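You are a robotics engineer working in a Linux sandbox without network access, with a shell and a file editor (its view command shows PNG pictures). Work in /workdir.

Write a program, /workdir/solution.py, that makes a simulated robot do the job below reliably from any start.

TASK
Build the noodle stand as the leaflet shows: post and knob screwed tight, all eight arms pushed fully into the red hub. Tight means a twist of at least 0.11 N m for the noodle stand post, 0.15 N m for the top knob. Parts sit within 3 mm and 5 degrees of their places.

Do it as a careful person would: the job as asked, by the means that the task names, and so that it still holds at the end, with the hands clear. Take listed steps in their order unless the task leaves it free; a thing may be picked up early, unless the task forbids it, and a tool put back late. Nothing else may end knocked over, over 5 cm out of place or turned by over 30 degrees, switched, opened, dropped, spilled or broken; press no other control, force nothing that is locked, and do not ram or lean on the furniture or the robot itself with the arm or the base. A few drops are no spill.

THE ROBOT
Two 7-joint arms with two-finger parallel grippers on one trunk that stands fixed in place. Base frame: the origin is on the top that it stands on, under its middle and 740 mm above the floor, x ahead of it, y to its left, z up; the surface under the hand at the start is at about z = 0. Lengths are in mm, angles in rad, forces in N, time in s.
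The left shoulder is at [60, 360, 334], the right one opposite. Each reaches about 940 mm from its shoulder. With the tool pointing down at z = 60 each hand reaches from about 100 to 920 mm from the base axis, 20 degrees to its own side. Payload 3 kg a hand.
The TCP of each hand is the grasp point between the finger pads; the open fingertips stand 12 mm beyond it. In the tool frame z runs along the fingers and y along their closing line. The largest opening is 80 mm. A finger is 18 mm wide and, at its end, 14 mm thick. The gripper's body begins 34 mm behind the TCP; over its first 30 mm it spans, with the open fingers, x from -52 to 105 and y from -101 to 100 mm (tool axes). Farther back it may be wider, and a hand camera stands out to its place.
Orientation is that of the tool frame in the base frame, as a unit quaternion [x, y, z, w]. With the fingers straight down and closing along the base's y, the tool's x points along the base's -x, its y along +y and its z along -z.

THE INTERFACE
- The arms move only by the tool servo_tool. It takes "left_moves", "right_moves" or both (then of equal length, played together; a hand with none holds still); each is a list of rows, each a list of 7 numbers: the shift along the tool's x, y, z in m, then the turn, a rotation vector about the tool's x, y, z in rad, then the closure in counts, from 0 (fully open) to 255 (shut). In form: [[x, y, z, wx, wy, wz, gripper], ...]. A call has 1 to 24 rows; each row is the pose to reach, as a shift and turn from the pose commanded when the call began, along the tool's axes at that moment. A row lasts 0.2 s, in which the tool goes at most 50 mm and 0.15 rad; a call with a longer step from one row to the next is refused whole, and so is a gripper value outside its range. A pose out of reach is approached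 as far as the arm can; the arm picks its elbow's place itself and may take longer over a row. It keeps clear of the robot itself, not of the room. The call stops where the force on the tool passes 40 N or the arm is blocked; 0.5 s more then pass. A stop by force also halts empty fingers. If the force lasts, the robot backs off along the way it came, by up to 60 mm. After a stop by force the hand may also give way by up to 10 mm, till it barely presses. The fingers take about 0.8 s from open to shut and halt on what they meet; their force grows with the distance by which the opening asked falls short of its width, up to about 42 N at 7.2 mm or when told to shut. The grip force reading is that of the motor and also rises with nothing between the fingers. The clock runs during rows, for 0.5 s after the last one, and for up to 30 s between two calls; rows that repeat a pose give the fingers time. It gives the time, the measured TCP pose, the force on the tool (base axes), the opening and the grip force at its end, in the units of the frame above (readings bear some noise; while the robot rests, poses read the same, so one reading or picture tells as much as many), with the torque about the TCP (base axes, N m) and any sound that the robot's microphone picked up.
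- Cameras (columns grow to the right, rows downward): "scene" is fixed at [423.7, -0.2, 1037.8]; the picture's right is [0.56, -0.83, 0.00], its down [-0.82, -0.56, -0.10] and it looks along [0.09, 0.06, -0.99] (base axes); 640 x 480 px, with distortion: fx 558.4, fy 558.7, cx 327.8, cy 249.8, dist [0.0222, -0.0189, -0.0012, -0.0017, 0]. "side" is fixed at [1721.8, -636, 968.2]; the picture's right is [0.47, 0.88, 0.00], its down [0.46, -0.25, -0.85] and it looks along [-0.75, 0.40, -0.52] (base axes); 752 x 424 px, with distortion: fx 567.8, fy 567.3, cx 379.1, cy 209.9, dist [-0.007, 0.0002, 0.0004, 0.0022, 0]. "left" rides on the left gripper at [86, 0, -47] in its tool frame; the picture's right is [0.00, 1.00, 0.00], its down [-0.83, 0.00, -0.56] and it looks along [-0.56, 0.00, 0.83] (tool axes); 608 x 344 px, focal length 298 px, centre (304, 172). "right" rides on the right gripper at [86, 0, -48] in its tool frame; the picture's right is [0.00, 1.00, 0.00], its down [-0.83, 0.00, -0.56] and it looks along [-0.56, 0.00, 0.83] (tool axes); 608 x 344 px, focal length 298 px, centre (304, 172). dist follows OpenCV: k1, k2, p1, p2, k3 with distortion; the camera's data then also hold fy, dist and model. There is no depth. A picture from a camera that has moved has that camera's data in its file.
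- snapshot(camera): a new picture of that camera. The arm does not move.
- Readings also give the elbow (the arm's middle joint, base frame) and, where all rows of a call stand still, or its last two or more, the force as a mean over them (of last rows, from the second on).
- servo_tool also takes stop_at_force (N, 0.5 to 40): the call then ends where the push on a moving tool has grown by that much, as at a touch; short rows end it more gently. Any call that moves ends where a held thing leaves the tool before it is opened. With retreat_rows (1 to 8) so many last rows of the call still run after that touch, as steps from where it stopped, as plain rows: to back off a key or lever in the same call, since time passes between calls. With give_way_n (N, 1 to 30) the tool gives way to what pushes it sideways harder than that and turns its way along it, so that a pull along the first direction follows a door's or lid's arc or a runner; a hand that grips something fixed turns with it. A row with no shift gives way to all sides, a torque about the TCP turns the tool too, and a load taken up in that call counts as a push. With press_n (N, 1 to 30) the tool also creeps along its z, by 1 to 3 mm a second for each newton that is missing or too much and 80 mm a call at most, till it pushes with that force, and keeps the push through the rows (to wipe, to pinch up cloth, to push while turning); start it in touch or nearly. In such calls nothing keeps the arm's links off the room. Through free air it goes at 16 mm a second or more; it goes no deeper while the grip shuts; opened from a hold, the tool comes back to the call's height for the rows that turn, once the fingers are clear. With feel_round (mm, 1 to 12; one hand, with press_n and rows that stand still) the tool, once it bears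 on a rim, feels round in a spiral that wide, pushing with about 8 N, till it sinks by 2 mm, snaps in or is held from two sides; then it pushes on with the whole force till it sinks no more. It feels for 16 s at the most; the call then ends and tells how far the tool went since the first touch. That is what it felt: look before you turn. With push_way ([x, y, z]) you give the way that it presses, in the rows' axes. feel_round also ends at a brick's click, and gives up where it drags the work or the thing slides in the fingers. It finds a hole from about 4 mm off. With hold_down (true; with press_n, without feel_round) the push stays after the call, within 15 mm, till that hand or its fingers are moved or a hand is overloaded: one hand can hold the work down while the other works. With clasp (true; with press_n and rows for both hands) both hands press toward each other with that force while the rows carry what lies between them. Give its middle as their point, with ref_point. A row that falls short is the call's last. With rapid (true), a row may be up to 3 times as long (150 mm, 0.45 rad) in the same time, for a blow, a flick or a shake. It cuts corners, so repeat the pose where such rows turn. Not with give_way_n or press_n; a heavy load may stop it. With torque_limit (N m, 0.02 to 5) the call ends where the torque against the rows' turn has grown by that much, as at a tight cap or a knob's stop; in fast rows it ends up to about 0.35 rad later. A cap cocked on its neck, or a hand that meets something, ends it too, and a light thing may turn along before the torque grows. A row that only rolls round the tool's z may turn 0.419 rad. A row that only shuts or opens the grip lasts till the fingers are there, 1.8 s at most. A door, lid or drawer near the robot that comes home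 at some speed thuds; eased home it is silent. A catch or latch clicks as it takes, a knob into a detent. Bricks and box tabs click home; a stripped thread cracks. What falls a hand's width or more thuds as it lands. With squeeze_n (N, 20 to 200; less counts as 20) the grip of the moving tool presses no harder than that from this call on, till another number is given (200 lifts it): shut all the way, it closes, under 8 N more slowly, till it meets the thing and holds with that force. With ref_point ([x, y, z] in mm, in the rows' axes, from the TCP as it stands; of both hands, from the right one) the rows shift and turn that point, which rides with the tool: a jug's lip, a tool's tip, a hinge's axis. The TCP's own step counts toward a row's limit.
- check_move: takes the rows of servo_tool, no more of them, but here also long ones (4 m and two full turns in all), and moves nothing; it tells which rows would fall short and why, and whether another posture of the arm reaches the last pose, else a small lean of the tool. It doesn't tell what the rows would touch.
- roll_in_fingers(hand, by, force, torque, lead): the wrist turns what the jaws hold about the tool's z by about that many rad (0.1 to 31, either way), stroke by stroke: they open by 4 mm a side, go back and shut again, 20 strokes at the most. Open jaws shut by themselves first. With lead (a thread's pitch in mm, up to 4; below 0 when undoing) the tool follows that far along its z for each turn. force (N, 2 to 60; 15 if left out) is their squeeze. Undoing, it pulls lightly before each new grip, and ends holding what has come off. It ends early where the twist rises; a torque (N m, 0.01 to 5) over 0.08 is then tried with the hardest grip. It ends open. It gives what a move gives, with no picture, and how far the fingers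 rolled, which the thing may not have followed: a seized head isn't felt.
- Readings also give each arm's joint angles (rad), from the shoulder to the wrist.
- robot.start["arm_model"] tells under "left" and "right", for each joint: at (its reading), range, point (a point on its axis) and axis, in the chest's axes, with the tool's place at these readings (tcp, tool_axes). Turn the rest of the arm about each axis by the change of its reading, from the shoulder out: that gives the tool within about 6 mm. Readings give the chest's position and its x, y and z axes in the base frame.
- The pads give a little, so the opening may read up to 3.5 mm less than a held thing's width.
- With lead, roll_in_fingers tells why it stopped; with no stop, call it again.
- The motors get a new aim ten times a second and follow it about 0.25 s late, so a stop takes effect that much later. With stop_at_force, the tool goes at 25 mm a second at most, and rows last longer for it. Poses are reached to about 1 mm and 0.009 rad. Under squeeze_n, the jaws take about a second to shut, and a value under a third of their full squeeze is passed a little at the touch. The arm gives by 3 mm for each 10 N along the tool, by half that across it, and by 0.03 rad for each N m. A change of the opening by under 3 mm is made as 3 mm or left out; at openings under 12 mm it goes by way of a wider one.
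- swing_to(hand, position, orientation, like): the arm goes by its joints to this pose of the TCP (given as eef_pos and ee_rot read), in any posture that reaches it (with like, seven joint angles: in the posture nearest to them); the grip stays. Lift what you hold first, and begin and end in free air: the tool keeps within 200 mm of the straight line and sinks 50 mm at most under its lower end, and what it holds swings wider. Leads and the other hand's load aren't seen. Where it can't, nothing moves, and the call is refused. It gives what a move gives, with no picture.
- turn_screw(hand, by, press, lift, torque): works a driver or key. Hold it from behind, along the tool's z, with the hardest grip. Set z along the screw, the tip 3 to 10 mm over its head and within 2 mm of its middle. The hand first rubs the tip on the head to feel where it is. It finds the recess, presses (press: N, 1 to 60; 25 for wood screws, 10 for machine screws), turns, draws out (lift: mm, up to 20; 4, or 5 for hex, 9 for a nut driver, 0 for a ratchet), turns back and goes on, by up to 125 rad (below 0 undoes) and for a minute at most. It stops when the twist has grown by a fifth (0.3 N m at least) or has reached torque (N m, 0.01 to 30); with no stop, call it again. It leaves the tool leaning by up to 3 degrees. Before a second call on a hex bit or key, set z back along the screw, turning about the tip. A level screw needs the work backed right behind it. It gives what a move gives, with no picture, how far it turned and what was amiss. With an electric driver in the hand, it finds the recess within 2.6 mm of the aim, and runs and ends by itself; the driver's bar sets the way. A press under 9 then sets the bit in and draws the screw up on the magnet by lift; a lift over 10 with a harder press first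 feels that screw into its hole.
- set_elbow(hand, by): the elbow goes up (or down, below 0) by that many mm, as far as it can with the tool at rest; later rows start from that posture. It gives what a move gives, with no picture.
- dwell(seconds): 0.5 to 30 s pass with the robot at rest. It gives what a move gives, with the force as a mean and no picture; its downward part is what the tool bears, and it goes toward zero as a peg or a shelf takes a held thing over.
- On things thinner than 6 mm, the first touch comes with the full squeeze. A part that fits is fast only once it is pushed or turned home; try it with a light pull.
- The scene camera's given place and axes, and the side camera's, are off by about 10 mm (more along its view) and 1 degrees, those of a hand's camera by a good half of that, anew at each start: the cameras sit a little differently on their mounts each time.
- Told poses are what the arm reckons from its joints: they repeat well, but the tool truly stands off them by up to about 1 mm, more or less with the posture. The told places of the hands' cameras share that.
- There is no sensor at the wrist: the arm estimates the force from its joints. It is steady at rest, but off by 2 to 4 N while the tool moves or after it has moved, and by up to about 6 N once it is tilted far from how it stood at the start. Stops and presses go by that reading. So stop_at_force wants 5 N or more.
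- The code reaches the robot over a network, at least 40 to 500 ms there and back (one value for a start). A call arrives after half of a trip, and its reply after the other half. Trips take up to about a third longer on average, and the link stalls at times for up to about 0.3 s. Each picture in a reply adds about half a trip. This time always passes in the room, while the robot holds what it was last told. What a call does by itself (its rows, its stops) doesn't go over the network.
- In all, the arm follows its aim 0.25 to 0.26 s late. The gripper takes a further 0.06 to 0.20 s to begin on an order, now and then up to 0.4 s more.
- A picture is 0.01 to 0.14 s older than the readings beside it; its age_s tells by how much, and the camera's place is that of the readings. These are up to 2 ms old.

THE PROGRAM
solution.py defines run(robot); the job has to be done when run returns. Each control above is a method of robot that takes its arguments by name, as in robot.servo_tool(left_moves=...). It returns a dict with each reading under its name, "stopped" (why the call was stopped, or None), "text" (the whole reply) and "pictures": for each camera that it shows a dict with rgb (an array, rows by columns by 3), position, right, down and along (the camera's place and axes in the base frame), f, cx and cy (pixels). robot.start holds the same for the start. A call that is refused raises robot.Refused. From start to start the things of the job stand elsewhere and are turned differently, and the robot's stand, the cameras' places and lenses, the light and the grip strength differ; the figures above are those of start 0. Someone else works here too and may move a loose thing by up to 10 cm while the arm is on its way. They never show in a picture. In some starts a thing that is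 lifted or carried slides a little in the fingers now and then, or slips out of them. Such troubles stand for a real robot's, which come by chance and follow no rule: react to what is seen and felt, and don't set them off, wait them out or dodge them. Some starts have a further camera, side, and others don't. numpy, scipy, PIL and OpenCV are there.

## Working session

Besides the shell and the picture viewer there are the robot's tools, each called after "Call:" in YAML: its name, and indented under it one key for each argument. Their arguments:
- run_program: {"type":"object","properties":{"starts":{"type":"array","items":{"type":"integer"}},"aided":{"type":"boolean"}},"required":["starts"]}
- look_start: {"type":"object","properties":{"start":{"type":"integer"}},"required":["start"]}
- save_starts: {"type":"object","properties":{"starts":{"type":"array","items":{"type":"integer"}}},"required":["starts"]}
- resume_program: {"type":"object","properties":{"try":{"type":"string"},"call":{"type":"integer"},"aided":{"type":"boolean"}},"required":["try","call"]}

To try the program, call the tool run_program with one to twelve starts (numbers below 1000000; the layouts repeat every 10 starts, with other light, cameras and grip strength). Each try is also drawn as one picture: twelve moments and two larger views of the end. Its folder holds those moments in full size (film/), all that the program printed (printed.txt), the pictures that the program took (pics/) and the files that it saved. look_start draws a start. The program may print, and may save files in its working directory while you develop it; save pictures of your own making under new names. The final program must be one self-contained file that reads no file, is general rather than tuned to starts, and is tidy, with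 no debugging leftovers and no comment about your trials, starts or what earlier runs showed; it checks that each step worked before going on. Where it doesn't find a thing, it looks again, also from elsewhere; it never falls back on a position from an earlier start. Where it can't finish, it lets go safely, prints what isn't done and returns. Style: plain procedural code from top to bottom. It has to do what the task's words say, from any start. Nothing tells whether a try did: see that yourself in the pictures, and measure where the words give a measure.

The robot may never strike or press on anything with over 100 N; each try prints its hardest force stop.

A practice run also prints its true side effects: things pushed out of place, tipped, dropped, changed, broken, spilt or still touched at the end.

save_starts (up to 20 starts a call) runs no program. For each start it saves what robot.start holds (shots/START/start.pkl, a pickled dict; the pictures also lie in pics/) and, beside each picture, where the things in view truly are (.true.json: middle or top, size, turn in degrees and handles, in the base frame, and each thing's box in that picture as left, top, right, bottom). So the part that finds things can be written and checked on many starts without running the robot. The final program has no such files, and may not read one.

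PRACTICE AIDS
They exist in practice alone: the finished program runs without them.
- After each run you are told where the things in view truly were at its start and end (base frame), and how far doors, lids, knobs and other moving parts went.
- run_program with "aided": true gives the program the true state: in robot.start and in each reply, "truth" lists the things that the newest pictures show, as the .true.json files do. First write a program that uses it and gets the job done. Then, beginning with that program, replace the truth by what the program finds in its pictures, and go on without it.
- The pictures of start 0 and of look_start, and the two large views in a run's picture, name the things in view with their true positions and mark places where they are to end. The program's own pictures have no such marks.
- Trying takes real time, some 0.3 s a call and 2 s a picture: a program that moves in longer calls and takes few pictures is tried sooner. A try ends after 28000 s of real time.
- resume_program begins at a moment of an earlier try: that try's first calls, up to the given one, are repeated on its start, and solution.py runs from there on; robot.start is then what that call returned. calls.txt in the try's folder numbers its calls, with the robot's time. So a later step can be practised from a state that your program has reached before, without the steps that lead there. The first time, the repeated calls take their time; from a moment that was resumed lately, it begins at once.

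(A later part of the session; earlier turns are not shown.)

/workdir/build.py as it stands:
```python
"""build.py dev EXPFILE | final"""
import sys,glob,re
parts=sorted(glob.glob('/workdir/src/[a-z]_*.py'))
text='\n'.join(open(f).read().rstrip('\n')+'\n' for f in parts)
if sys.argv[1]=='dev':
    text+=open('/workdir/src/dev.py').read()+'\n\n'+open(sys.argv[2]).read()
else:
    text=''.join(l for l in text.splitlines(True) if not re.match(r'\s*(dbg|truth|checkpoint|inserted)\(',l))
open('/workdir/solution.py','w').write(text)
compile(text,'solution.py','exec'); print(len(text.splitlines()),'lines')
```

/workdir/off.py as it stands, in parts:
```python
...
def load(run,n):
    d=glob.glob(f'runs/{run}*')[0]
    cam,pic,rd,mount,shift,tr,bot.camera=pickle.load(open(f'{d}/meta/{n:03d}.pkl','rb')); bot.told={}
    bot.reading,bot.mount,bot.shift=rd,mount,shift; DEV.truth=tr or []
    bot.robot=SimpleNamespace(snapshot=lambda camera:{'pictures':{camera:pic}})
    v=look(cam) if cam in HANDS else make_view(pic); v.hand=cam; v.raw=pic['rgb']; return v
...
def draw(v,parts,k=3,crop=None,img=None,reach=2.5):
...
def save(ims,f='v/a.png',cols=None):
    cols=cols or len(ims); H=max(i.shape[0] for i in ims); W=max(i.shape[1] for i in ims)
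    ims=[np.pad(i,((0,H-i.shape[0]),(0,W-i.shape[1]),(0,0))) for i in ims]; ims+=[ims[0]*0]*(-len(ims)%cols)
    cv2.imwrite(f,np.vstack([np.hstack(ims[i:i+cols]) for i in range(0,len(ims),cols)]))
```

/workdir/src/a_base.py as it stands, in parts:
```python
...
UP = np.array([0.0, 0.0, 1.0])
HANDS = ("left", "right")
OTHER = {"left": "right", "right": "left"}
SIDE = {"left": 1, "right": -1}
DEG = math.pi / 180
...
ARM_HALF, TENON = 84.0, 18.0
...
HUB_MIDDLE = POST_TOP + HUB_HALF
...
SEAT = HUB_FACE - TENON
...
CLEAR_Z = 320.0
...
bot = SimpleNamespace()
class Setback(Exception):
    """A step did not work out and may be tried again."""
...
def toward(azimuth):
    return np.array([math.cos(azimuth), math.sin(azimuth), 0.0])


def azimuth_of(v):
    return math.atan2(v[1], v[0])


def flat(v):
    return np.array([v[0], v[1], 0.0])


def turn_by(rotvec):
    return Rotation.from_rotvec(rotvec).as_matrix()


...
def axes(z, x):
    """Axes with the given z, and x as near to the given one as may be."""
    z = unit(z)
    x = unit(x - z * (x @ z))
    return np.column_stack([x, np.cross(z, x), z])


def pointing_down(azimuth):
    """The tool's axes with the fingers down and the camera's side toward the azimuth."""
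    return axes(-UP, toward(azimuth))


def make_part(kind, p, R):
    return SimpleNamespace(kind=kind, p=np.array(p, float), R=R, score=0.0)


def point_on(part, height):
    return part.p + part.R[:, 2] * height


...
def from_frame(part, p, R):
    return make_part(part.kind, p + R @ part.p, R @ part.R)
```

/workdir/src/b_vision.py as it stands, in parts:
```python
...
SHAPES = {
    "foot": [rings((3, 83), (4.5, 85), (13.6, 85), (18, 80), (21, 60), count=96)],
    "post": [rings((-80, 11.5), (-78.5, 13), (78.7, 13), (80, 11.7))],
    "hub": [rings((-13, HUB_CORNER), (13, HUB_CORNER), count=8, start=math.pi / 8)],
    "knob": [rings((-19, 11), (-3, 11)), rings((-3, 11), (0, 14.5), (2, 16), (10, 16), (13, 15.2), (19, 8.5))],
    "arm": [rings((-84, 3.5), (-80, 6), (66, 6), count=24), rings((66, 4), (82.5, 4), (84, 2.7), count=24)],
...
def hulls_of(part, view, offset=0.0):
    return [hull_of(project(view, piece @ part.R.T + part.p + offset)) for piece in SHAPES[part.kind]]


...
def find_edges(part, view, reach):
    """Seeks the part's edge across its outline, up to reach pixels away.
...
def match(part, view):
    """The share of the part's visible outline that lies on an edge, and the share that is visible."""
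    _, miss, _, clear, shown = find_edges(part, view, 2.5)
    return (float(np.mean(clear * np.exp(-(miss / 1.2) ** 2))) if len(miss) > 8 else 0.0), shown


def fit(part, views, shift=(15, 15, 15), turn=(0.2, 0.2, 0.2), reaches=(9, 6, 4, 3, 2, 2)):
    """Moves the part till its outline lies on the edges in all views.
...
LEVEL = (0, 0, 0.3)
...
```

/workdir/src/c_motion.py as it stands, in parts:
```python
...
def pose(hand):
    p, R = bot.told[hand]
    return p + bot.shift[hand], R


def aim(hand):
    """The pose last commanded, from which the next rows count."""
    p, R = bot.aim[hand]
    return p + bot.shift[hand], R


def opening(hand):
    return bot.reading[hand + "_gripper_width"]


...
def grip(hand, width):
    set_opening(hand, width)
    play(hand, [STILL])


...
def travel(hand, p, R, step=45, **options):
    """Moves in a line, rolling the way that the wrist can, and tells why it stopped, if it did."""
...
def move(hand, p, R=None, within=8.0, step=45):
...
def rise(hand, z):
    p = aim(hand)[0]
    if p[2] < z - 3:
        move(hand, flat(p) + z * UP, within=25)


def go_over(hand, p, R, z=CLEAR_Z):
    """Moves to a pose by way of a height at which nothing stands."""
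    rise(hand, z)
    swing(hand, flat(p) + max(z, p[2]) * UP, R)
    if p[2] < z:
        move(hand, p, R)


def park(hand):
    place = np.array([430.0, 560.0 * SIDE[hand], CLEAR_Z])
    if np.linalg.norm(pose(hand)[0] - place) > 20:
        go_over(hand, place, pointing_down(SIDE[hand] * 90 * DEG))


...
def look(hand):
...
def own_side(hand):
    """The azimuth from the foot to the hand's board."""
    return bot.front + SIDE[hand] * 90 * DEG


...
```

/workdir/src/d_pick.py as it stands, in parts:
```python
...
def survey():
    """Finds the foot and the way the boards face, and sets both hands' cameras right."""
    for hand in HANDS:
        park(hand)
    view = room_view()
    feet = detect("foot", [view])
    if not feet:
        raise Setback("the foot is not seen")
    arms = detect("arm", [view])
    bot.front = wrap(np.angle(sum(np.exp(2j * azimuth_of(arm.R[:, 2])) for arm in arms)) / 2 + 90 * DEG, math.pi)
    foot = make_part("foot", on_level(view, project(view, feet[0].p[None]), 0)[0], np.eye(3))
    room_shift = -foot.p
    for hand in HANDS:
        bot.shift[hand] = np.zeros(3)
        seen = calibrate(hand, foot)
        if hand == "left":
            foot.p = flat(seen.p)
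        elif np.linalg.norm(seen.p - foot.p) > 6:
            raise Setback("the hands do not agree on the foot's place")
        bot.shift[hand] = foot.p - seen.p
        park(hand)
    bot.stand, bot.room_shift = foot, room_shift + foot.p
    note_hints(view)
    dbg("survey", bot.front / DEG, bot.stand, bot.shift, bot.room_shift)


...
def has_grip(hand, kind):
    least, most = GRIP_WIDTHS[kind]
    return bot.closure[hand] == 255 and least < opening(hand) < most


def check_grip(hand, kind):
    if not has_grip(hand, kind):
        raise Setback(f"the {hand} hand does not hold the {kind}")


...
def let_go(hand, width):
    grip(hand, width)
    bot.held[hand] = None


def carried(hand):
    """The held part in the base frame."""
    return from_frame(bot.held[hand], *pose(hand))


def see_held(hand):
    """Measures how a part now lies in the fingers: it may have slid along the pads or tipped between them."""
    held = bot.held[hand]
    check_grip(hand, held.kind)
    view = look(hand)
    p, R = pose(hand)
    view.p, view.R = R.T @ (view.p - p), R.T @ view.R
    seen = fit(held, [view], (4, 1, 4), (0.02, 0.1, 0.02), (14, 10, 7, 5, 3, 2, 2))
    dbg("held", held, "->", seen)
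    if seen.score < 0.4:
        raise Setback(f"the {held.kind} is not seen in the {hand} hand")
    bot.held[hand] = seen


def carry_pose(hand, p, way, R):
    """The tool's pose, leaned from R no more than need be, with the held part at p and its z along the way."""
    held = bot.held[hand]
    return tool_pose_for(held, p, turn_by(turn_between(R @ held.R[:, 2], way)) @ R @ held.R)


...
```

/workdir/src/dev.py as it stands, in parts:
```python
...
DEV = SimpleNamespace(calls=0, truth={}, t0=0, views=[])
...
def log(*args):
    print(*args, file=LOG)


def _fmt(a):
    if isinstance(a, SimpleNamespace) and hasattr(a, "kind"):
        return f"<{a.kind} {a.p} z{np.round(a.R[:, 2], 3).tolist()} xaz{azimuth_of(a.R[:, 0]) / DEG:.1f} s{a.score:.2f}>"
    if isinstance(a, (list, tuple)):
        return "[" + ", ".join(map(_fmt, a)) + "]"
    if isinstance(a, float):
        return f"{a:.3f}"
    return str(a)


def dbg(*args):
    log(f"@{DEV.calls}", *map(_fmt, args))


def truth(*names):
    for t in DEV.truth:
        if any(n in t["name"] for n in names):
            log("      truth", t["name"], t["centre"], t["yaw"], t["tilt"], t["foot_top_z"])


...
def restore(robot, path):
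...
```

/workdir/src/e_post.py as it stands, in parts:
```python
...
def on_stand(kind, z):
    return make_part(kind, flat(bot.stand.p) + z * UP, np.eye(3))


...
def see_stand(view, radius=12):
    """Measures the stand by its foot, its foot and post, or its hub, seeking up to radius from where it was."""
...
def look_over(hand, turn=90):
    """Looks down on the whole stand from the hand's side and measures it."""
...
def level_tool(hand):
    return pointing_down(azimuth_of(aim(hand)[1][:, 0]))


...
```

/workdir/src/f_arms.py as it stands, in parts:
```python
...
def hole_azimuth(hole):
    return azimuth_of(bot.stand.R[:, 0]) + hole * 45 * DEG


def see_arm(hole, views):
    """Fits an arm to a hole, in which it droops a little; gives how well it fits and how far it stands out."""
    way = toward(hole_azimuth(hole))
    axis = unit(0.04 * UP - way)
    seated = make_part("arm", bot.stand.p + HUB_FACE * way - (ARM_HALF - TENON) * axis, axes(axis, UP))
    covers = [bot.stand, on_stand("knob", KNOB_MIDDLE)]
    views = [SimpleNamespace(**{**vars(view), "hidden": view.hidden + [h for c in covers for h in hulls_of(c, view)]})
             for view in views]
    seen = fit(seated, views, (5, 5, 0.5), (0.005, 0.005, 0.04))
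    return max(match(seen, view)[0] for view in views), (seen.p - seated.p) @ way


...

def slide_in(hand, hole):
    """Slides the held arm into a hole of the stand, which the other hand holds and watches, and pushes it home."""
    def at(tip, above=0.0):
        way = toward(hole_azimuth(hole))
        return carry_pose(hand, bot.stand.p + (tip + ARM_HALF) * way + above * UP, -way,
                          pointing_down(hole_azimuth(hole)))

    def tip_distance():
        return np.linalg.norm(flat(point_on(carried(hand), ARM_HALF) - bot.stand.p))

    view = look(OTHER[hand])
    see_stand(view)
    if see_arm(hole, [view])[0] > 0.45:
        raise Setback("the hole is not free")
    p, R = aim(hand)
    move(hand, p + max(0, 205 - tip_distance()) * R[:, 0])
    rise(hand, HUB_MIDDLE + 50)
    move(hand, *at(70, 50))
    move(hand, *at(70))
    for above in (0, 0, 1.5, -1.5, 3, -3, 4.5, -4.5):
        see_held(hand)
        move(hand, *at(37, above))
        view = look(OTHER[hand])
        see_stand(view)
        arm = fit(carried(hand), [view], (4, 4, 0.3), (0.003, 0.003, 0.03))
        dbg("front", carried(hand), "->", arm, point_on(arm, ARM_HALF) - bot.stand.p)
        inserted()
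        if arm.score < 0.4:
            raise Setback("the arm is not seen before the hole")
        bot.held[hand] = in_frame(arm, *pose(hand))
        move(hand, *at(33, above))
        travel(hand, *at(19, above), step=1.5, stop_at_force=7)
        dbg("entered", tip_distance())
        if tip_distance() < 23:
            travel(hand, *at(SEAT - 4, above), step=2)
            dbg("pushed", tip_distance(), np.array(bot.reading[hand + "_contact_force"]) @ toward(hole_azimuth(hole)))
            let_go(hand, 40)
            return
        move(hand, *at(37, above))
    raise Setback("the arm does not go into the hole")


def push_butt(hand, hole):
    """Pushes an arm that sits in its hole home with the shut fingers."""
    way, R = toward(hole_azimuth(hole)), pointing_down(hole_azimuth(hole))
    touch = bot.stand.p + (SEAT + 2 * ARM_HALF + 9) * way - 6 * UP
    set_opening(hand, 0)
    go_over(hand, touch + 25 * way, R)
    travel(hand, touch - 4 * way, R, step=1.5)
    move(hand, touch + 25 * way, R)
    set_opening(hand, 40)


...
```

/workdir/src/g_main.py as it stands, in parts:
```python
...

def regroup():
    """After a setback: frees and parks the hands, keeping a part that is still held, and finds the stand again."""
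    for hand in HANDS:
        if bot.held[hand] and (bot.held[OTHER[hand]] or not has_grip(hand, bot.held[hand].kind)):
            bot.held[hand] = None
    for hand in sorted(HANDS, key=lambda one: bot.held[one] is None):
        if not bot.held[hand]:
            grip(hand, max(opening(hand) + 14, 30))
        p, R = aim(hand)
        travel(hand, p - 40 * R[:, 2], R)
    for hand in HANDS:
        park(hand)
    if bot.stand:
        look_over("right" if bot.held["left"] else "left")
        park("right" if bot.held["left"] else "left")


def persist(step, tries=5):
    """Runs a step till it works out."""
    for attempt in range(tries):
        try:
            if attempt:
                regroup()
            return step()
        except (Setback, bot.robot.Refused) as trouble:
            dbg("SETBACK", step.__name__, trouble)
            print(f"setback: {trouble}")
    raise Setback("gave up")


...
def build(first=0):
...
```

Call:
run_program:
  starts: [3]
  aided: true

```text
start 3: the program ran to its end; ended at 693 s after 446 calls; force stops 0; side effects: nt knob is still touched; nt arm2 is still touched; picture: runs/031_start3/film.png
truly, at the start (base frame, mm): noodle stand foot middle [475.0, -120.0, 20.0], turned 82.0 degrees; arm hub middle [427.0, 85.0, 22.0], turned 90.0 degrees; drying arm middle [609.0, -372.0, 23.0], turned 2.0 degrees; drying arm middle [567.0, -374.0, 23.0], turned 2.0 degrees; drying arm middle [525.0, -375.0, 23.0], turned 2.0 degrees; drying arm middle [483.0, -376.0, 23.0], turned 2.0 degrees; drying arm middle [621.0, 151.0, 23.0], turned 180.0 degrees; drying arm middle [579.0, 151.0, 23.0], turned 180.0 degrees; drying arm middle [537.0, 151.0, 23.0], turned 180.0 degrees; drying arm middle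 [495.0, 151.0, 23.0], turned 180.0 degrees; noodle stand post middle [422.0, -387.0, 30.0], turned 2.0 degrees; top knob middle [409.0, 176.0, 28.0], turned 72.0 degrees; right noodle board middle [515.0, 155.0, 11.0], turned 90.0 degrees; left noodle board middle [503.0, -380.0, 13.0], turned 92.0 degrees; noodle stand leaflet middle [186.0, -11.0, 133.0], turned 84.0 degrees
truly, at the end (base frame, mm): noodle stand foot middle [447.0, 552.0, 101.0], turned 121.0 degrees; arm hub middle [433.0, 556.0, 279.0], turned -137.0 degrees; drying arm middle [608.0, -372.0, 23.0], turned 2.0 degrees; drying arm middle [566.0, -374.0, 23.0], turned 2.0 degrees; drying arm middle [429.0, -527.0, 309.0], turned 58.0 degrees; drying arm middle [528.0, 553.0, 284.0], turned 98.0 degrees; drying arm middle [621.0, 151.0, 23.0], turned -180.0 degrees; drying arm middle [579.0, 151.0, 23.0], turned -180.0 degrees; drying arm middle [537.0, 151.0, 23.0], turned -180.0 degrees; drying arm middle [495.0, 151.0, 23.0], turned -180.0 degrees; noodle stand post middle [438.0, 555.0, 207.0], turned -100.0 degrees; top knob middle [430.0, 558.0, 311.0], turned -40.0 degrees; left noodle board middle [502.0, -380.0, 13.0], turned 92.0 degrees; small yellow t-shirt middle [167.0, -579.0, 38.0], its own corners (two of the hem, then the upper outer ends) [[167.0, -568.0, 27.0], [153.0, -586.0, 5.0], [226.0, -602.0, 5.0], [85.0, -620.0, 7.0]], the middle of its top edge [160.0, -641.0, 5.0], 18% lying open; ironing basket middle [170.0, -587.0, 23.0], turned -180.0 degrees
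setback: the hub is no longer where it was
setback: the arm is not seen in the right hand
setback: the arm is not seen before the hole
setback: the arm is not seen in the right hand
setback: the arm is not seen in the right hand
setback: the arm is not seen in the right hand
not done: arm 2, arm 3, arm 4, arm 5, arm 6, arm 7, arm 8, check of the arms
```

```bash
cd /workdir; grep -E "SETBACK|CHECKPOINT|height|twist|peck|mounted|pushed|entered" runs/031_start3/log.txt | cut -c1-150 | head -80
```

```text
@33 CHECKPOINT 1
@73 peck [0. 0. 0.] [ 0.99  0.66 30.85]
@82 twist -0.010
@88 twist 0.010
@94 twist 0.230
@99 height <post [ 477.17 -120.4   105.38] z[-0.0, -0.0, 1.0] xaz-0.0 s0.43> -0.622
@99 CHECKPOINT 2
@111 SETBACK mount_hub the hub is no longer where it was
@148 peck [0. 0. 0.] [  0.14   0.22 210.56]
@156 height <hub [ 476.61 -120.73  198.27] z[0.0, -0.0, 1.0] xaz1.4 s0.96> -0.732
@156 CHECKPOINT 3
@182 peck [0. 0. 0.] [ -0.17  -0.61 221.27]
@191 twist 0.070
@197 twist 0.010
@203 twist 0.000
@209 twist -0.020
@215 twist -0.040
@221 twist -0.020
@228 twist 0.200
@234 twist 0.210
@240 height <knob [ 482.34 -122.8   231.22] z[-0.0, 0.0, 1.0] xaz0.0 s0.72> 0.218
@240 CHECKPOINT 4
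@279 entered 18.366
@280 pushed 10.003 6.599
@285 mounted 7 0.764 -0.108
@287 CHECKPOINT 5
@338 entered 27.093
@340 SETBACK mount_arm the arm is not seen in the right hand
@367 SETBACK mount_arm the arm is not seen before the hole
@392 SETBACK mount_arm the arm is not seen in the right hand
@417 SETBACK mount_arm the arm is not seen in the right hand
@442 SETBACK mount_arm the arm is not seen in the right hand
```

```bash
cd /workdir && awk '/^@99 CHECK/,/SETBACK/' runs/031_start3/log.txt | grep -E "^@" | cut -c1-260; echo ...; awk '/^@240 CHECK/,/^@367 SETBACK/' runs/031_start3/log.txt | grep -vE " snap |^@[0-9]+ stand" | grep -E "^@|ARMS|^   (27[6-9]|28[0-2]|33[4-9]) " | cut -c1-260
```

```text
@99 CHECKPOINT 2
@104 seek [425.18  85.72  24.  ] [<hub [427.28  85.72  21.21] z[-0.0, 0.0, 1.0] xaz45.3 s0.93>]
@109 take 120 <hub [427.36  85.96  22.27] z[-0.0, 0.0, 1.0] xaz45.3 s0.85>
@111 take 45 <hub [427.43  86.02  22.5 ] z[-0.0, 0.0, 1.0] xaz45.3 s0.01>
@111 SETBACK mount_hub the hub is no longer where it was
...
@240 CHECKPOINT 4
@246 seek [ 483.94 -376.21   24.  ] [<arm [ 608.14 -370.94   21.25] z[-0.035, 0.999, -0.002] xaz154.7 s0.94>, <arm [ 565.95 -372.75   21.55] z[-0.034, 0.999, 0.001] xaz-126.3 s0.92>, <arm [ 523.79 -374.28   21.67] z[-0.034, 0.999, -0.005] xaz92.1 s0.82>, <arm 
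@251 take 120 <arm [ 482.23 -375.77   22.99] z[-0.037, 0.999, -0.014] xaz143.0 s0.77>
@253 take 45 <arm [ 482.2  -375.78   22.95] z[-0.037, 0.999, -0.015] xaz153.7 s0.84>
@259 held <arm [-36.05   0.    -0.3 ] z[-1.0, 0.0, 0.002] xaz94.5 s0.00> -> <arm [-36.53  -0.65  -0.65] z[-1.0, 0.004, -0.005] xaz79.3 s0.84>
@263 count [[0, 0.070, 0.000], [1, 0.020, 0.000], [2, 0.090, 0.900], [3, 0.110, 4.500], [4, 0.080, 0.000], [5, 0.010, 0.000], [6, 0.030, 0.500], [7, 0.060, -4.600]]
      ARMS hub [ 482. -123.  199.] 177.0 0 | 
@275 held <arm [-36.53  -0.65  -0.65] z[-1.0, 0.004, -0.005] xaz79.3 s0.84> -> <arm [-36.73  -0.55  -1.66] z[-1.0, 0.007, -0.022] xaz53.3 s0.47>
   276 449.7 r1 [585.5, -241.6, 197.8] F[-1.2, -0.8, 1.4] T[0.18, -0.14, -0.01] w11.0 q0.346,-1.997  | 
@277 front <arm [ 562.18 -212.22  198.51] z[-0.677, 0.736, -0.004] xaz-145.3 s0.00> -> <arm [ 561.82 -212.88  198.49] z[-0.672, 0.74, -0.004] xaz-145.9 s0.77> [ 23.29 -27.93  -0.87]
      ARMS hub [ 482. -124.  199.] 177.0 0 | az-48.7 r119.8 z198 t89
   278 451.1 r1 [584.8, -237.3, 198.2] F[-1.6, -2.0, 0.6] T[0.17, -0.16, 0.01] w11.0 q0.459,-1.967  | 
   279 453.8 r10 [574.3, -227.5, 197.8] F[-0.2, -1.0, 0.4] T[0.5, -0.21, -0.1] w11.0 q0.658,-1.915 {'stop_at_force': 7} | 
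@279 entered 18.366
   280 455.6 r6 [568.8, -221.2, 198.4] F[3.1, -6.1, 0.3] T[0.2, -0.17, 0.18] w11.0 q0.663,-1.904  | 
@280 pushed 10.003 6.599
   281 456.9 r1 [566.8, -218.9, 198.4] F[0.1, -0.3, 0.6] T[-0.01, -0.13, -0.16] w40.0 q0.667,-1.901  | 
   282 457.9 r2 [566.7, -218.3, 249.4] F[-0.8, -1.3, -0.1] T[0.31, -0.05, 0.0] w40.0 q0.684,-1.981  | 
@285 mounted 7 0.764 -0.108
      ARMS hub [ 481. -123.  199.] 177.0 0 | az-48.8 r95.7 z196 t92
@287 CHECKPOINT 5
@293 seek [ 525.94 -373.04   24.  ] [<arm [ 608.18 -371.16   21.44] z[-0.035, 0.999, -0.003] xaz116.1 s0.91>, <arm [ 566.02 -372.99   21.59] z[-0.035, 0.999, -0.002] xaz90.1 s0.85>, <arm [ 523.48 -373.59   20.34] z[-0.035, 0.999, -0.006] xaz79.3 s0.74>]
@293 room 10.000 0.000 10.000
@298 take 120 <arm [ 523.91 -374.03   21.56] z[-0.036, 0.999, -0.007] xaz110.2 s0.74>
@300 take 45 <arm [ 524.2  -374.48   22.99] z[-0.037, 0.999, -0.008] xaz10.0 s0.85>
@306 held <arm [-35.89   0.     0.37] z[-1.0, -0.0, 0.004] xaz-93.9 s0.00> -> <arm [-36.5   -0.58  -0.32] z[-1.0, 0.007, 0.001] xaz-91.3 s0.85>
@310 count [[0, 0.070, 0.100], [1, 0.010, 0.000], [2, 0.090, 0.300], [3, 0.110, 4.200], [4, 0.080, 2.300], [5, 0.010, -0.000], [6, 0.440, 0.200], [7, 0.790, -0.100]]
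      ARMS hub [ 481. -123.  199.] 177.0 0 | az-48.4 r94.9 z196 t92
@322 count [[0, 0.050, 0.200], [1, 0.080, -3.500], [2, 0.070, 0.000], [3, 0.010, 0.100], [4, 0.100, 1.300], [5, 0.110, 3.600], [6, 0.080, -2.000], [7, 0.870, 0.400]]
      ARMS hub [ 480. -123.  199.] 86.0 0 | az-140.1 r95.1 z196 t92
@334 held <arm [-36.5   -0.58  -0.32] z[-1.0, 0.007, 0.001] xaz-91.3 s0.85> -> <arm [-36.92  -0.58  -1.54] z[-1.0, 0.008, 0.006] xaz-96.6 s0.45>
   335 527.5 r1 [582.6, -243.4, 197.5] F[-1.8, -1.1, 1.5] T[0.22, -0.26, 0.02] w11.0 q0.134,-2.035  | 
@336 front <arm [ 560.23 -213.01  199.21] z[-0.65, 0.76, -0.002] xaz42.1 s0.00> -> <arm [ 558.93 -213.58  199.12] z[-0.65, 0.76, -0.002] xaz42.4 s0.58> [ 23.95 -28.01  -0.04]
      ARMS hub [ 480. -123.  199.] 86.0 0 | az-49.3 r121.3 z194 t87; az-140.1 r95.1 z197 t92
   337 528.9 r1 [581.1, -240.3, 197.2] F[-1.0, -1.8, 0.5] T[0.41, -0.1, -0.1] w11.0 q0.138,-2.039  | 
   338 531.2 r10 [576.7, -235.6, 198.4] F[-0.8, -1.4, -0.1] T[0.36, -0.11, -0.02] w11.0 q0.342,-1.991 {'stop_at_force': 7} | stopped in row 8 (right hand): the force on the tool changed by as much as was asked; the commanded pose now lies on the row's line, as
@338 entered 27.093
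   339 532.0 r1 [584.3, -242.3, 196.2] F[-0.6, -0.6, 0.0] T[0.21, -0.03, 0.02] w11.0 q0.335,-2.019  | 
@340 held <arm [-37.32   0.78  -1.44] z[-1.0, 0.007, 0.006] xaz-96.8 s0.00> -> <arm [-36.28   0.66  -1.79] z[-1.0, 0.011, 0.02] xaz-110.5 s0.08>
@340 SETBACK mount_arm the arm is not seen in the right hand
@354 count [[0, 0.010, 0.100], [1, 0.060, -4.300], [2, 0.070, -0.100], [3, 0.010, 0.000], [4, 0.080, 0.600], [5, 0.120, 2.500], [6, 0.100, -2.000], [7, 0.910, 1.100]]
      ARMS hub [ 479. -122.  199.] 86.0 0 | az-97.1 r406.1 z314 t82; az-140.1 r95.1 z196 t92
@365 held <arm [-37.32   0.78  -1.44] z[-1.0, 0.007, 0.006] xaz-96.8 s0.00> -> <arm [-37.61   0.33  -2.28] z[-1.0, 0.02, 0.019] xaz-110.0 s0.44>
@367 front <arm [ 557.47 -212.47  197.69] z[-0.653, 0.758, -0.006] xaz46.6 s0.00> -> <arm [ 557.32 -212.81  197.6 ] z[-0.648, 0.761, -0.006] xaz46.5 s0.39> [ 23.3  -28.21  -1.89]
      ARMS hub [ 479. -121.  199.] 86.0 0 | az-50.0 r122.8 z189 t83; az-139.7 r95.8 z197 t92
@367 SETBACK mount_arm the arm is not seen before the hole
```

```bash
cd /workdir && python3 - <<'EOF'
from off import *
ims=[]
for n in (111,259,275,334,340,336):
    try:
        v=load('031',n)
    except Exception as e:
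        print(n,e); continue
    ims.append(np.ascontiguousarray(v.raw[...,::-1]))
    print(n, v.hand, np.median(v.rgb/ (v.raw+1e-3),axis=(0,1)))
save(ims,cols=2)
EOF
```

```text
111 left [1.27 1.28 1.4 ]
259 right [1.22 1.22 1.31]
275 right [1.13 1.14 1.22]
334 right [1.11 1.11 1.19]
340 right [1.12 1.13 1.21]
336 left [1.03 1.03 1.11]
```

View /workdir/v/a.png

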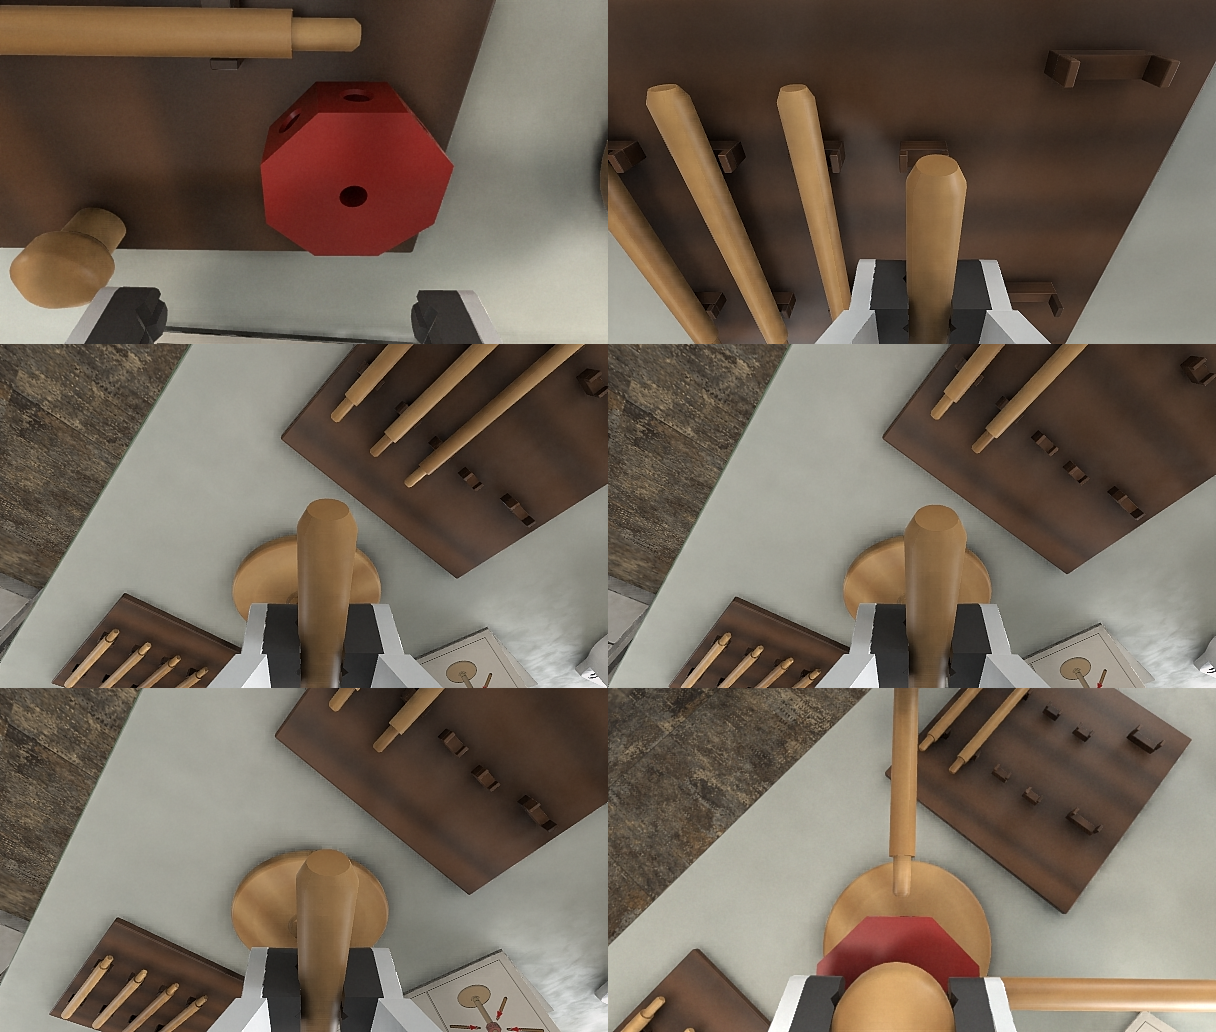

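```bash
cd /workdir && grep -E "^   (10[3-9]|11[01]) " runs/031_start3/log.txt | cut -c1-200; python3 - <<'EOF'
from off import *
part=make_part("hub",[427.43,86.02,22.5],axes(UP,toward(45.3*DEG)))
for n in (102,104,109,111):
    try: v=load('031',n)
    except Exception as e: print(n,'-'); continue
    print(n, match(part,v), v.p, pose(v.hand)[0], fit(part,[v],(8,8,1),LEVEL).p)
EOF
```

```text
   103 176.7 l9 [509.6, 152.2, 278.6] F[0.2, -0.1, -1.0] T[-0.08, -0.32, 0.04] w37.0 q-0.099,-2.0  | 
   104 snap left
   105 178.4 l1 [509.4, 152.0, 320.0] F[0.8, 0.7, -1.0] T[-0.07, -0.29, -0.08] w75.9 q-0.094,-2.002  | 
   106 179.9 l0 [427.4, 85.7, 319.4] F[0.5, 1.0, 0.5] T[-0.15, -0.17, 0.07] w75.9 q-0.038,-2.491 swing_to | 
   107 181.3 l4 [427.2, 85.5, 144.7] F[-0.5, 0.2, 1.0] T[-0.24, -0.35, -0.03] w75.9 q-0.03,-2.501  | 
   108 182.2 l1 [427.3, 85.7, 144.6] F[-0.4, 0.2, 1.2] T[-0.2, -0.34, -0.02] w75.9 q-0.03,-2.499  | 
   109 snap left
   110 183.5 l2 [427.2, 85.7, 69.7] F[-0.5, 1.0, 0.0] T[-0.44, -0.04, -0.01] w75.9 q-0.012,-2.505  | 
   111 snap left
102 (0.8239165996290861, np.float64(1.0)) [598.46  13.24 322.62] [524.38  47.35 278.73] [427.88  85.47  22.39]
104 (0.8782388492257829, np.float64(1.0)) [576.1  199.42 322.72] [509.34 152.75 278.63] [427.92  86.2   22.37]
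109 (0.9492387566191767, np.float64(1.0)) [510.3   82.78 185.22] [427.19  86.58 144.53] [427.43  86.01  22.61]
111 (0.01121744338539708, np.float64(1.0)) [510.2   82.68 110.32] [427.06  86.49  69.68] [428.39  84.21  22.45]
```

```bash
cd /workdir && python3 - <<'EOF'
from off import *
part=make_part("hub",[427.43,86.02,22.5],axes(UP,toward(45.3*DEG)))
v=load('031',111)
pts,miss,sl,clear,_=find_edges(part,v,2.5)
print(np.round(miss[::12],1),np.round(clear[::12],1))
h=hulls_of(part,v)[0]; print(h[0]); print(h[1]); print(h[2])
save([draw(v,[part],k=2,crop=(220,50,500,290))])
print(cv2.__version__)
EOF
```

```text
[ 2.7  1.9 -3.2  2.6 -1.   1.3  0.6 -0.8  2.3 -2.5 -0.7 -0.7  1.9 -1.6 -0.3  1.2 -1.4  0.6] [0.  0.2 0.  0.  0.  0.  0.  0.  0.  0.  0.  0.  0.8 0.  0.  0.  0.  0. ]
[13 12 11 10  9  8  0  7  6  5]
[[376.82 218.23]
 [367.5  263.64]
 [321.74 289.24]
 [264.6  288.49]
 [218.03 261.69]
 [207.29 216.03]
 [224.49 172.6 ]
 [262.74 136.64]
 [325.7  137.45]
 [364.57 174.41]]
[[ 0.98  0.2 ]
 [ 0.49  0.87]
 [-0.01  1.  ]
 [-0.5   0.87]
 [-0.97  0.23]
 [-0.93 -0.37]
 [-0.68 -0.73]
 [ 0.01 -1.  ]
 [ 0.69 -0.72]
 [ 0.96 -0.27]]
4.12.0
```

```bash
cd /workdir && python3 - <<'EOF'
from off import *
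for n in (109,111):
    v=load('031',n); truth("hub")
EOF
grep -E "^@1[12][0-9] (seek|take)" runs/031_start3/log.txt | cut -c1-200; grep -E "take|confirm" runs/015_start3/log.txt | cut -c1-170 | head
```

```text
      truth arm hub [427.0, 85.0, 22.0] 90.0 0 [9.0, 35.0]
      truth arm hub [449.0, 65.0, 22.0] 91.0 0 [9.0, 35.0]
@111 take 45 <hub [427.43  86.02  22.5 ] z[-0.0, 0.0, 1.0] xaz45.3 s0.01>
@127 seek [447.19  65.92  24.  ] [<hub [448.39  65.76  20.82] z[0.0, 0.0, 1.0] xaz1.4 s0.92>]
@36 confirm <post [ 423.69 -410.01   24.  ] z[-0.037, 0.999, 0.005] xaz-91.7 s0.91> [<post [ 423.2  -405.6    30.29] z[-0.036, 0.999, -0.001] xaz5.1 s0.82>]
@39 take 120 <post [ 423.4  -405.53   29.84] z[-0.037, 0.999, -0.004] xaz19.4 s0.80>
@41 take 45 <post [ 423.45 -405.56   29.43] z[-0.036, 0.999, 0.003] xaz-0.9 s0.77>
@52 post by taker <post [ 473.78 -149.73  188.95] z[0.004, 0.012, 1.0] xaz-86.0 s0.65>
@104 confirm <hub [425.56  85.52  24.  ] z[0.0, 0.0, 1.0] xaz0.5 s0.86> [<hub [427.32  85.37  22.03] z[0.0, 0.0, 1.0] xaz-0.0 s0.94>]
@107 take 120 <hub [427.23  85.65  22.36] z[0.0, 0.0, 1.0] xaz0.0 s0.92>
@109 take 45 <hub [427.19  86.03  22.5 ] z[-0.0, 0.0, 1.0] xaz0.1 s0.85>
@132 confirm <knob [404.96 177.73  24.  ] z[0.0, -0.0, 1.0] xaz-0.0 s0.94> [<knob [409.28 176.51  27.26] z[0.0, 0.0, 1.0] xaz0.0 s0.79>]
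@135 take 120 <knob [408.85 176.8   27.34] z[0.0, 0.0, 1.0] xaz0.0 s0.72>
@137 take 45 <knob [409.48 177.17  28.82] z[0.0, 0.0, 1.0] xaz-0.0 s0.70>
```

```bash
cd /workdir && python3 - <<'EOF'
import glob,pickle,numpy as np
for f in sorted(glob.glob('runs/031_start3/meta/*.pkl')):
    n=int(f[-7:-4])
    if n<255: continue
    cam,pic,rd,mount,shift,tr,_=pickle.load(open(f,'rb'))
    p=np.array(rd['right_eef_pos'])
    for t in tr or []:
        if 'drying' in t['name'] and np.linalg.norm(np.array(t['centre'])-p)<50:
            print(n,rd['time_s'],cam,p,np.round(np.array(t['centre'])-p,1),t['tilt'],t['foot_top_z'],rd['right_finger_force'])
EOF
```

```text
259 427.8 right [ 482.1 -413.3   69.7] [-1.1 37.3  0.3] 90 [62.0, 77.0] 20.0
261 431.1 left [ 482.2 -413.4   70.1] [-1.2 37.4 -0.1] 90 [63.0, 77.0] 19.2
263 433.9 left [ 482.3 -413.3   70.1] [-1.3 37.3 -0.1] 90 [63.0, 77.0] 20.6
266 437.9 left [ 482.3 -413.2   70.1] [-1.3 37.2 -0.1] 90 [63.0, 77.0] 19.5
270 442.5 left [ 482.3 -413.3   70.1] [-1.3 37.3 -0.1] 90 [63.0, 77.0] 20.2
275 448.1 right [ 608.8 -266.   199.1] [-24.8  28.   -0.1] 91 [190.0, 207.0] 19.4
277 449.7 left [ 585.5 -241.6  197.8] [-24.5  27.6   0.2] 89 [189.0, 206.0] 19.7
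306 485.1 right [ 523.8 -412.2   69.5] [-0.8 37.2 -0.5] 90 [62.0, 76.0] 19.8
308 488.4 left [ 524.  -412.4   69.6] [-1.  37.4 -0.6] 90 [62.0, 76.0] 19.5
310 491.2 left [ 524.1 -412.3   69.7] [-1.1 37.3 -0.7] 90 [62.0, 76.0] 19.7
313 496.3 left [ 524.1 -412.2   69.7] [-1.1 37.2 -0.7] 90 [62.0, 76.0] 19.4
320 507.9 left [ 524.1 -412.1   69.6] [-1.1 37.1 -0.6] 90 [62.0, 76.0] 20.3
322 510.7 left [ 524.1 -412.2   69.7] [-1.1 37.2 -0.7] 90 [62.0, 76.0] 20.0
325 514.8 left [ 524.1 -412.2   69.7] [-1.1 37.2 -0.7] 90 [62.0, 76.0] 20.1
329 519.3 left [ 524.1 -412.2   69.7] [-1.1 37.2 -0.7] 90 [62.0, 76.0] 19.7
334 526.4 right [ 603.5 -268.5  198.1] [-23.5  28.5  -3.1] 86 [182.0, 207.0] 19.9
336 527.5 left [ 582.6 -243.4  197.5] [-23.6  28.4  -3.5] 87 [183.0, 206.0] 19.9
340 532.0 right [ 584.3 -242.3  196.2] [-24.3  28.3  -3.2] 87 [182.0, 205.0] 19.9
349 545.8 left [ 428.9 -562.1  320.1] [ 0.1 37.1 -6.1] 82 [295.0, 332.0] 20.1
352 552.8 left [ 428.9 -562.1  320.1] [ 0.1 37.1 -6.1] 82 [295.0, 332.0] 20.1
354 555.6 left [ 428.9 -562.2  320.1] [ 0.1 37.2 -6.1] 82 [295.0, 332.0] 19.7
357 559.7 left [ 428.9 -562.2  320.1] [ 0.1 37.2 -6.1] 82 [295.0, 332.0] 19.7
361 564.2 left [ 428.9 -562.2  320.1] [ 0.1 37.2 -6.1] 82 [295.0, 332.0] 20.2
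365 570.1 right [ 603.2 -266.5  197.1] [-23.2  27.5  -6.1] 82 [173.0, 209.0] 20.2
367 571.2 left [ 580.7 -243.   194.9] [-22.7  28.   -5.9] 83 [172.0, 206.0] 20.2
376 585.4 left [ 430.2 -561.3  319.9] [-0.2 36.3 -9.9] 78 [286.0, 334.0] 19.7
379 592.5 left [ 430.2 -561.3  320. ] [ -0.2  36.3 -10. ] 78 [286.0, 334.0] 19.8
381 595.3 left [ 430.1 -561.4  320. ] [ -0.1  36.4 -10. ] 78 [286.0, 334.0] 19.6
384 599.3 left [ 430.1 -561.3  319.9] [-0.1 36.3 -9.9] 78 [286.0, 334.0] 20.3
388 603.9 left [ 430.1 -561.4  320. ] [ -0.1  36.4 -10. ] 78 [286.0, 334.0] 19.7
392 610.6 right [ 603.2 -266.8  196.3] [-23.2  27.8  -9.3] 79 [165.0, 210.0] 20.3
401 622.9 left [ 428.9 -561.7  319.4] [ 0.1 36.7 -9.4] 78 [286.0, 334.0] 19.5
404 628.8 left [ 429.  -561.5  319.3] [ 0.  36.5 -9.3] 78 [286.0, 334.0] 19.6
406 631.6 left [ 429.  -561.4  319.3] [ 0.  36.4 -9.3] 78 [286.0, 334.0] 20.6
409 635.6 left [ 429.  -561.4  319.3] [ 0.  36.4 -9.3] 78 [286.0, 334.0] 19.9
413 640.2 left [ 429.  -561.4  319.3] [ 0.  36.4 -9.3] 78 [286.0, 334.0] 19.8
417 646.1 right [ 603.7 -267.2  196. ] [-22.7  28.2  -9. ] 79 [164.0, 210.0] 19.6
426 659.9 left [ 429.2 -561.8  320.2] [ -0.2  35.8 -10.2] 78 [286.0, 335.0] 19.9
429 667.0 left [ 429.2 -561.8  320.2] [ -0.2  35.8 -10.2] 78 [286.0, 335.0] 20.0
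431 669.8 left [ 429.1 -561.9  320.2] [ -0.1  35.9 -10.2] 78 [286.0, 335.0] 20.2
434 673.8 left [ 429.2 -561.8  320.2] [ -0.2  35.8 -10.2] 78 [286.0, 335.0] 19.6
438 678.3 left [ 429.1 -561.9  320.2] [ -0.1  35.9 -10.2] 78 [286.0, 335.0] 20.0
442 684.2 right [ 604.4 -266.6  197. ] [-23.4  27.6  -9. ] 79 [165.0, 210.0] 20.2
```

```bash
cd /workdir && python3 - <<'EOF'
s=open('/workdir/src/d_pick.py').read()
i=s.index('def see_held('); j=s.index('def carry_pose(')
s=s[:i]+'''def in_tool_axes(view, hand):
    p, R = pose(hand)
    return SimpleNamespace(**{**vars(view), "p": R.T @ (view.p - p), "R": R.T @ view.R})


def fit_held(hand, views, sideways):
    """Measures how a part now lies in the fingers: it may have slid along the pads or tipped between them."""
    held, best = bot.held[hand], None
    check_grip(hand, held.kind)
    for tip in (0, 4, -4, 8, -8, 13, -13):
        guess = from_frame(held, np.zeros(3), turn_by((0, tip * DEG, 0)))
        seen = fit(guess, views, (4, sideways, 4), (0.02, 0.1, 0.02), (14, 10, 7, 5, 3, 2, 2))
        best = seen if best is None or seen.score > best.score + 0.03 else best
        if best.score > 0.7:
            break
    dbg("held", held, "->", best, in_truth(hand))
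    if best.score < 0.4:
        raise Setback(f"the {held.kind} is not seen in the {hand} hand")
    bot.held[hand] = best


def see_held(hand):
    fit_held(hand, [in_tool_axes(look(hand), hand)], 1)


'''+s[j:]
open('/workdir/src/d_pick.py','w').write(s)

s=open('/workdir/src/f_arms.py').read()
i=s.index('def slide_in('); j=s.index('def push_butt(')
s=s[:i]+'''def slide_in(hand, hole):
    """Slides the held arm into a hole of the stand, which the other hand holds and watches, and pushes it home."""
    def at(tip, above=0.0, aside=0.0):
        azimuth = hole_azimuth(hole)
        p = bot.stand.p + (tip + ARM_HALF) * toward(azimuth) + aside * toward(azimuth + 90 * DEG) + above * UP
        return carry_pose(hand, p, -toward(azimuth), pointing_down(azimuth))

    def tip_distance():
        return np.linalg.norm(flat(point_on(carried(hand), ARM_HALF) - bot.stand.p))

    def shown_at(*place):
        move(hand, *at(*place))
        view = look(OTHER[hand])
        see_stand(view)
        view.hidden += hulls_of(on_stand("foot", 0), view)
        return in_tool_axes(view, hand)

    view = look(OTHER[hand])
    see_stand(view)
    if see_arm(hole, [view])[0] > 0.45:
        raise Setback("the hole is not free")
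    p, R = aim(hand)
    move(hand, p + max(0, 205 - tip_distance()) * R[:, 0])
    rise(hand, HUB_MIDDLE + 55)
    move(hand, *at(80, 55, 38 * SIDE[hand]))
    for above in (0, 0, 2, -2, 4, -4):
        views = [shown_at(80, 0, aside * SIDE[hand]) for aside in (38, -38)]
        fit_held(hand, views, 3)
        fit_held(hand, views + [shown_at(40, above)], 1)
        dbg("front", point_on(carried(hand), ARM_HALF) - bot.stand.p)
        move(hand, *at(34, above))
        travel(hand, *at(19, above), step=1.5, stop_at_force=7)
        dbg("entered", tip_distance())
        if tip_distance() < 23:
            travel(hand, *at(SEAT - 4, above), step=2)
            dbg("pushed", tip_distance(), np.array(bot.reading[hand + "_contact_force"]) @ toward(hole_azimuth(hole)))
            let_go(hand, 40)
            return
        move(hand, *at(45, above))
    raise Setback("the arm does not go into the hole")


'''+s[j:]
s=s.replace('''    return max(match(seen, view)[0] for view in views), (seen.p - seated.p) @ way''','''    dbg("  hole", hole, [round(match(seen, view)[0], 2) for view in views], float((seen.p - seated.p) @ way))
    return np.mean([match(seen, view)[0] for view in views]), (seen.p - seated.p) @ way''')
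open('/workdir/src/f_arms.py','w').write(s)

s=open('/workdir/src/g_main.py').read()
i=s.index('def regroup('); j=s.index('def persist(')
s=s[:i]+'''def clear_hands():
    """Draws both hands back and parks them; only a loose part stays in the fingers."""
    for hand in HANDS:
        if bot.held[hand] and (bot.held[OTHER[hand]] or not has_grip(hand, bot.held[hand].kind)):
            bot.held[hand] = None
    for hand in sorted(HANDS, key=lambda one: bot.held[one] is None):
        if not bot.held[hand]:
            grip(hand, max(opening(hand) + 14, 30))
        p, R = aim(hand)
        if p[2] < CLEAR_Z - 10 or R[2, 2] > -0.7:
            travel(hand, p - 40 * R[:, 2], R)
    for hand in sorted(HANDS, key=lambda one: -pose(one)[1][2, 2] < 0.9):
        park(hand)


def put_down(hand):
    """Lowers a held part onto the hand's board, or as near to it as it touches down, and lets go."""
    part, R = bot.held[hand], level_tool(hand)
    depth = max((piece @ part.R.T + part.p)[:, 2].max() for piece in SHAPES[part.kind])
    p = flat(bot.stand.p) + 310 * toward(own_side(hand)) + (max(depth, 12) + 10) * UP
    go_over(hand, p + 45 * UP, R)
    travel(hand, p, R, step=3, stop_at_force=5)
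    let_go(hand, opening(hand) + 16)


'''+s[j:]
s=s.replace('''            if attempt:
                regroup()
''','''            if attempt:
                clear_hands()
            if attempt and bot.stand:
                look_over("right" if bot.held["left"] else "left")
                clear_hands()
''')
s=s.replace('''            break
    for hand in HANDS:
        park(hand)
''','''            break
    clear_hands()
    for hand in HANDS:
        if bot.held[hand]:
            put_down(hand)
            park(hand)
''')
open('/workdir/src/g_main.py','w').write(s)

s=open('/workdir/src/dev.py').read()
s+='''

def in_truth(hand):
    p, R = pose(hand)
    near = [t for t in DEV.truth if bot.held[hand].kind in t['name'].replace('arm hub', 'hub') and np.linalg.norm(t['centre'] - p) < 110]
    near.sort(key=lambda t: np.linalg.norm(t['centre'] - carried(hand).p))
    return f"TRUE {np.round(R.T @ (near[0]['centre'] - p), 1)} t{near[0]['tilt']}" if near else ""


def resume(robot, path, first):
    restore(robot, path)
    build(first)
'''
s=s.replace('''f"<{a.kind} {a.p} z{np.round(a.R[:, 2], 3).tolist()} xaz{azimuth_of(a.R[:, 0]) / DEG:.1f} s{a.score:.2f}>"''','''f"<{a.kind} {np.round(a.p, 1).tolist()} " + (f"yaw{azimuth_of(a.R[:, 0]) / DEG:.1f}" if a.kind == "hub" and a.R[2, 2] > .999 else f"z{np.round(a.R[:, 2], 3).tolist()}") + f" s{a.score:.2f}>"''')
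open('/workdir/src/dev.py','w').write(s)
EOF
cat > res.sh <<'EOF'
#!/bin/bash
# res.sh RUN STEP : build a resume from checkpoint STEP of RUN
d=$(ls -d /workdir/runs/$1*)
cat > /workdir/exp/res.py <<E
def run(robot):
    resume(robot, "$d/state_$2.pkl", $2)
E
cd /workdir && python3 build.py dev exp/res.py; basename $d; grep "CHECKPOINT $2\$" $d/log.txt
EOF
chmod +x res.sh; ./res.sh 031 5
```

```text
1472 lines
031_start3
@287 CHECKPOINT 5
```

Call:
resume_program:
  try: "031_start3"
  call: 287
  aided: true

```text
start 3: the program ran to its end; ended at 1026 s after 434 calls; force stops 0; side effects: none; picture: runs/032_start3/film.png
truly, at the start (base frame, mm): noodle stand foot middle [475.0, -120.0, 20.0], turned 82.0 degrees; arm hub middle [427.0, 85.0, 22.0], turned 90.0 degrees; drying arm middle [609.0, -372.0, 23.0], turned 2.0 degrees; drying arm middle [567.0, -374.0, 23.0], turned 2.0 degrees; drying arm middle [525.0, -375.0, 23.0], turned 2.0 degrees; drying arm middle [483.0, -376.0, 23.0], turned 2.0 degrees; drying arm middle [621.0, 151.0, 23.0], turned 180.0 degrees; drying arm middle [579.0, 151.0, 23.0], turned 180.0 degrees; drying arm middle [537.0, 151.0, 23.0], turned 180.0 degrees; drying arm middle [495.0, 151.0, 23.0], turned 180.0 degrees; noodle stand post middle [422.0, -387.0, 30.0], turned 2.0 degrees; top knob middle [409.0, 176.0, 28.0], turned 72.0 degrees; right noodle board middle [515.0, 155.0, 11.0], turned 90.0 degrees; left noodle board middle [503.0, -380.0, 13.0], turned 92.0 degrees; noodle stand leaflet middle [186.0, -11.0, 133.0], turned 84.0 degrees
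truly, at the end (base frame, mm): noodle stand foot middle [477.0, -130.0, 20.0], turned -162.0 degrees; arm hub middle [478.0, -131.0, 199.0], turned -60.0 degrees; drying arm middle [570.0, -156.0, 196.0], turned 64.0 degrees; drying arm middle [453.0, -223.0, 196.0], turned -26.0 degrees; drying arm middle [386.0, -105.0, 196.0], turned -116.0 degrees; drying arm middle [503.0, -39.0, 196.0], turned 154.0 degrees; drying arm middle [560.0, -83.0, 196.0], turned 131.0 degrees; drying arm middle [525.0, -213.0, 196.0], turned 41.0 degrees; drying arm middle [395.0, -179.0, 196.0], turned -49.0 degrees; drying arm middle [430.0, -48.0, 196.0], turned -140.0 degrees; noodle stand post middle [477.0, -130.0, 126.0], turned -23.0 degrees; top knob middle [477.0, -130.0, 231.0], turned 37.0 degrees; left noodle board middle [502.0, -380.0, 13.0], turned 92.0 degrees; small yellow t-shirt middle [167.0, -579.0, 38.0], its own corners (two of the hem, then the upper outer ends) [[167.0, -568.0, 27.0], [153.0, -586.0, 5.0], [226.0, -602.0, 5.0], [85.0, -620.0, 7.0]], the middle of its top edge [160.0, -641.0, 5.0], 18% lying open; ironing basket middle [170.0, -587.0, 23.0], turned -180.0 degrees
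```

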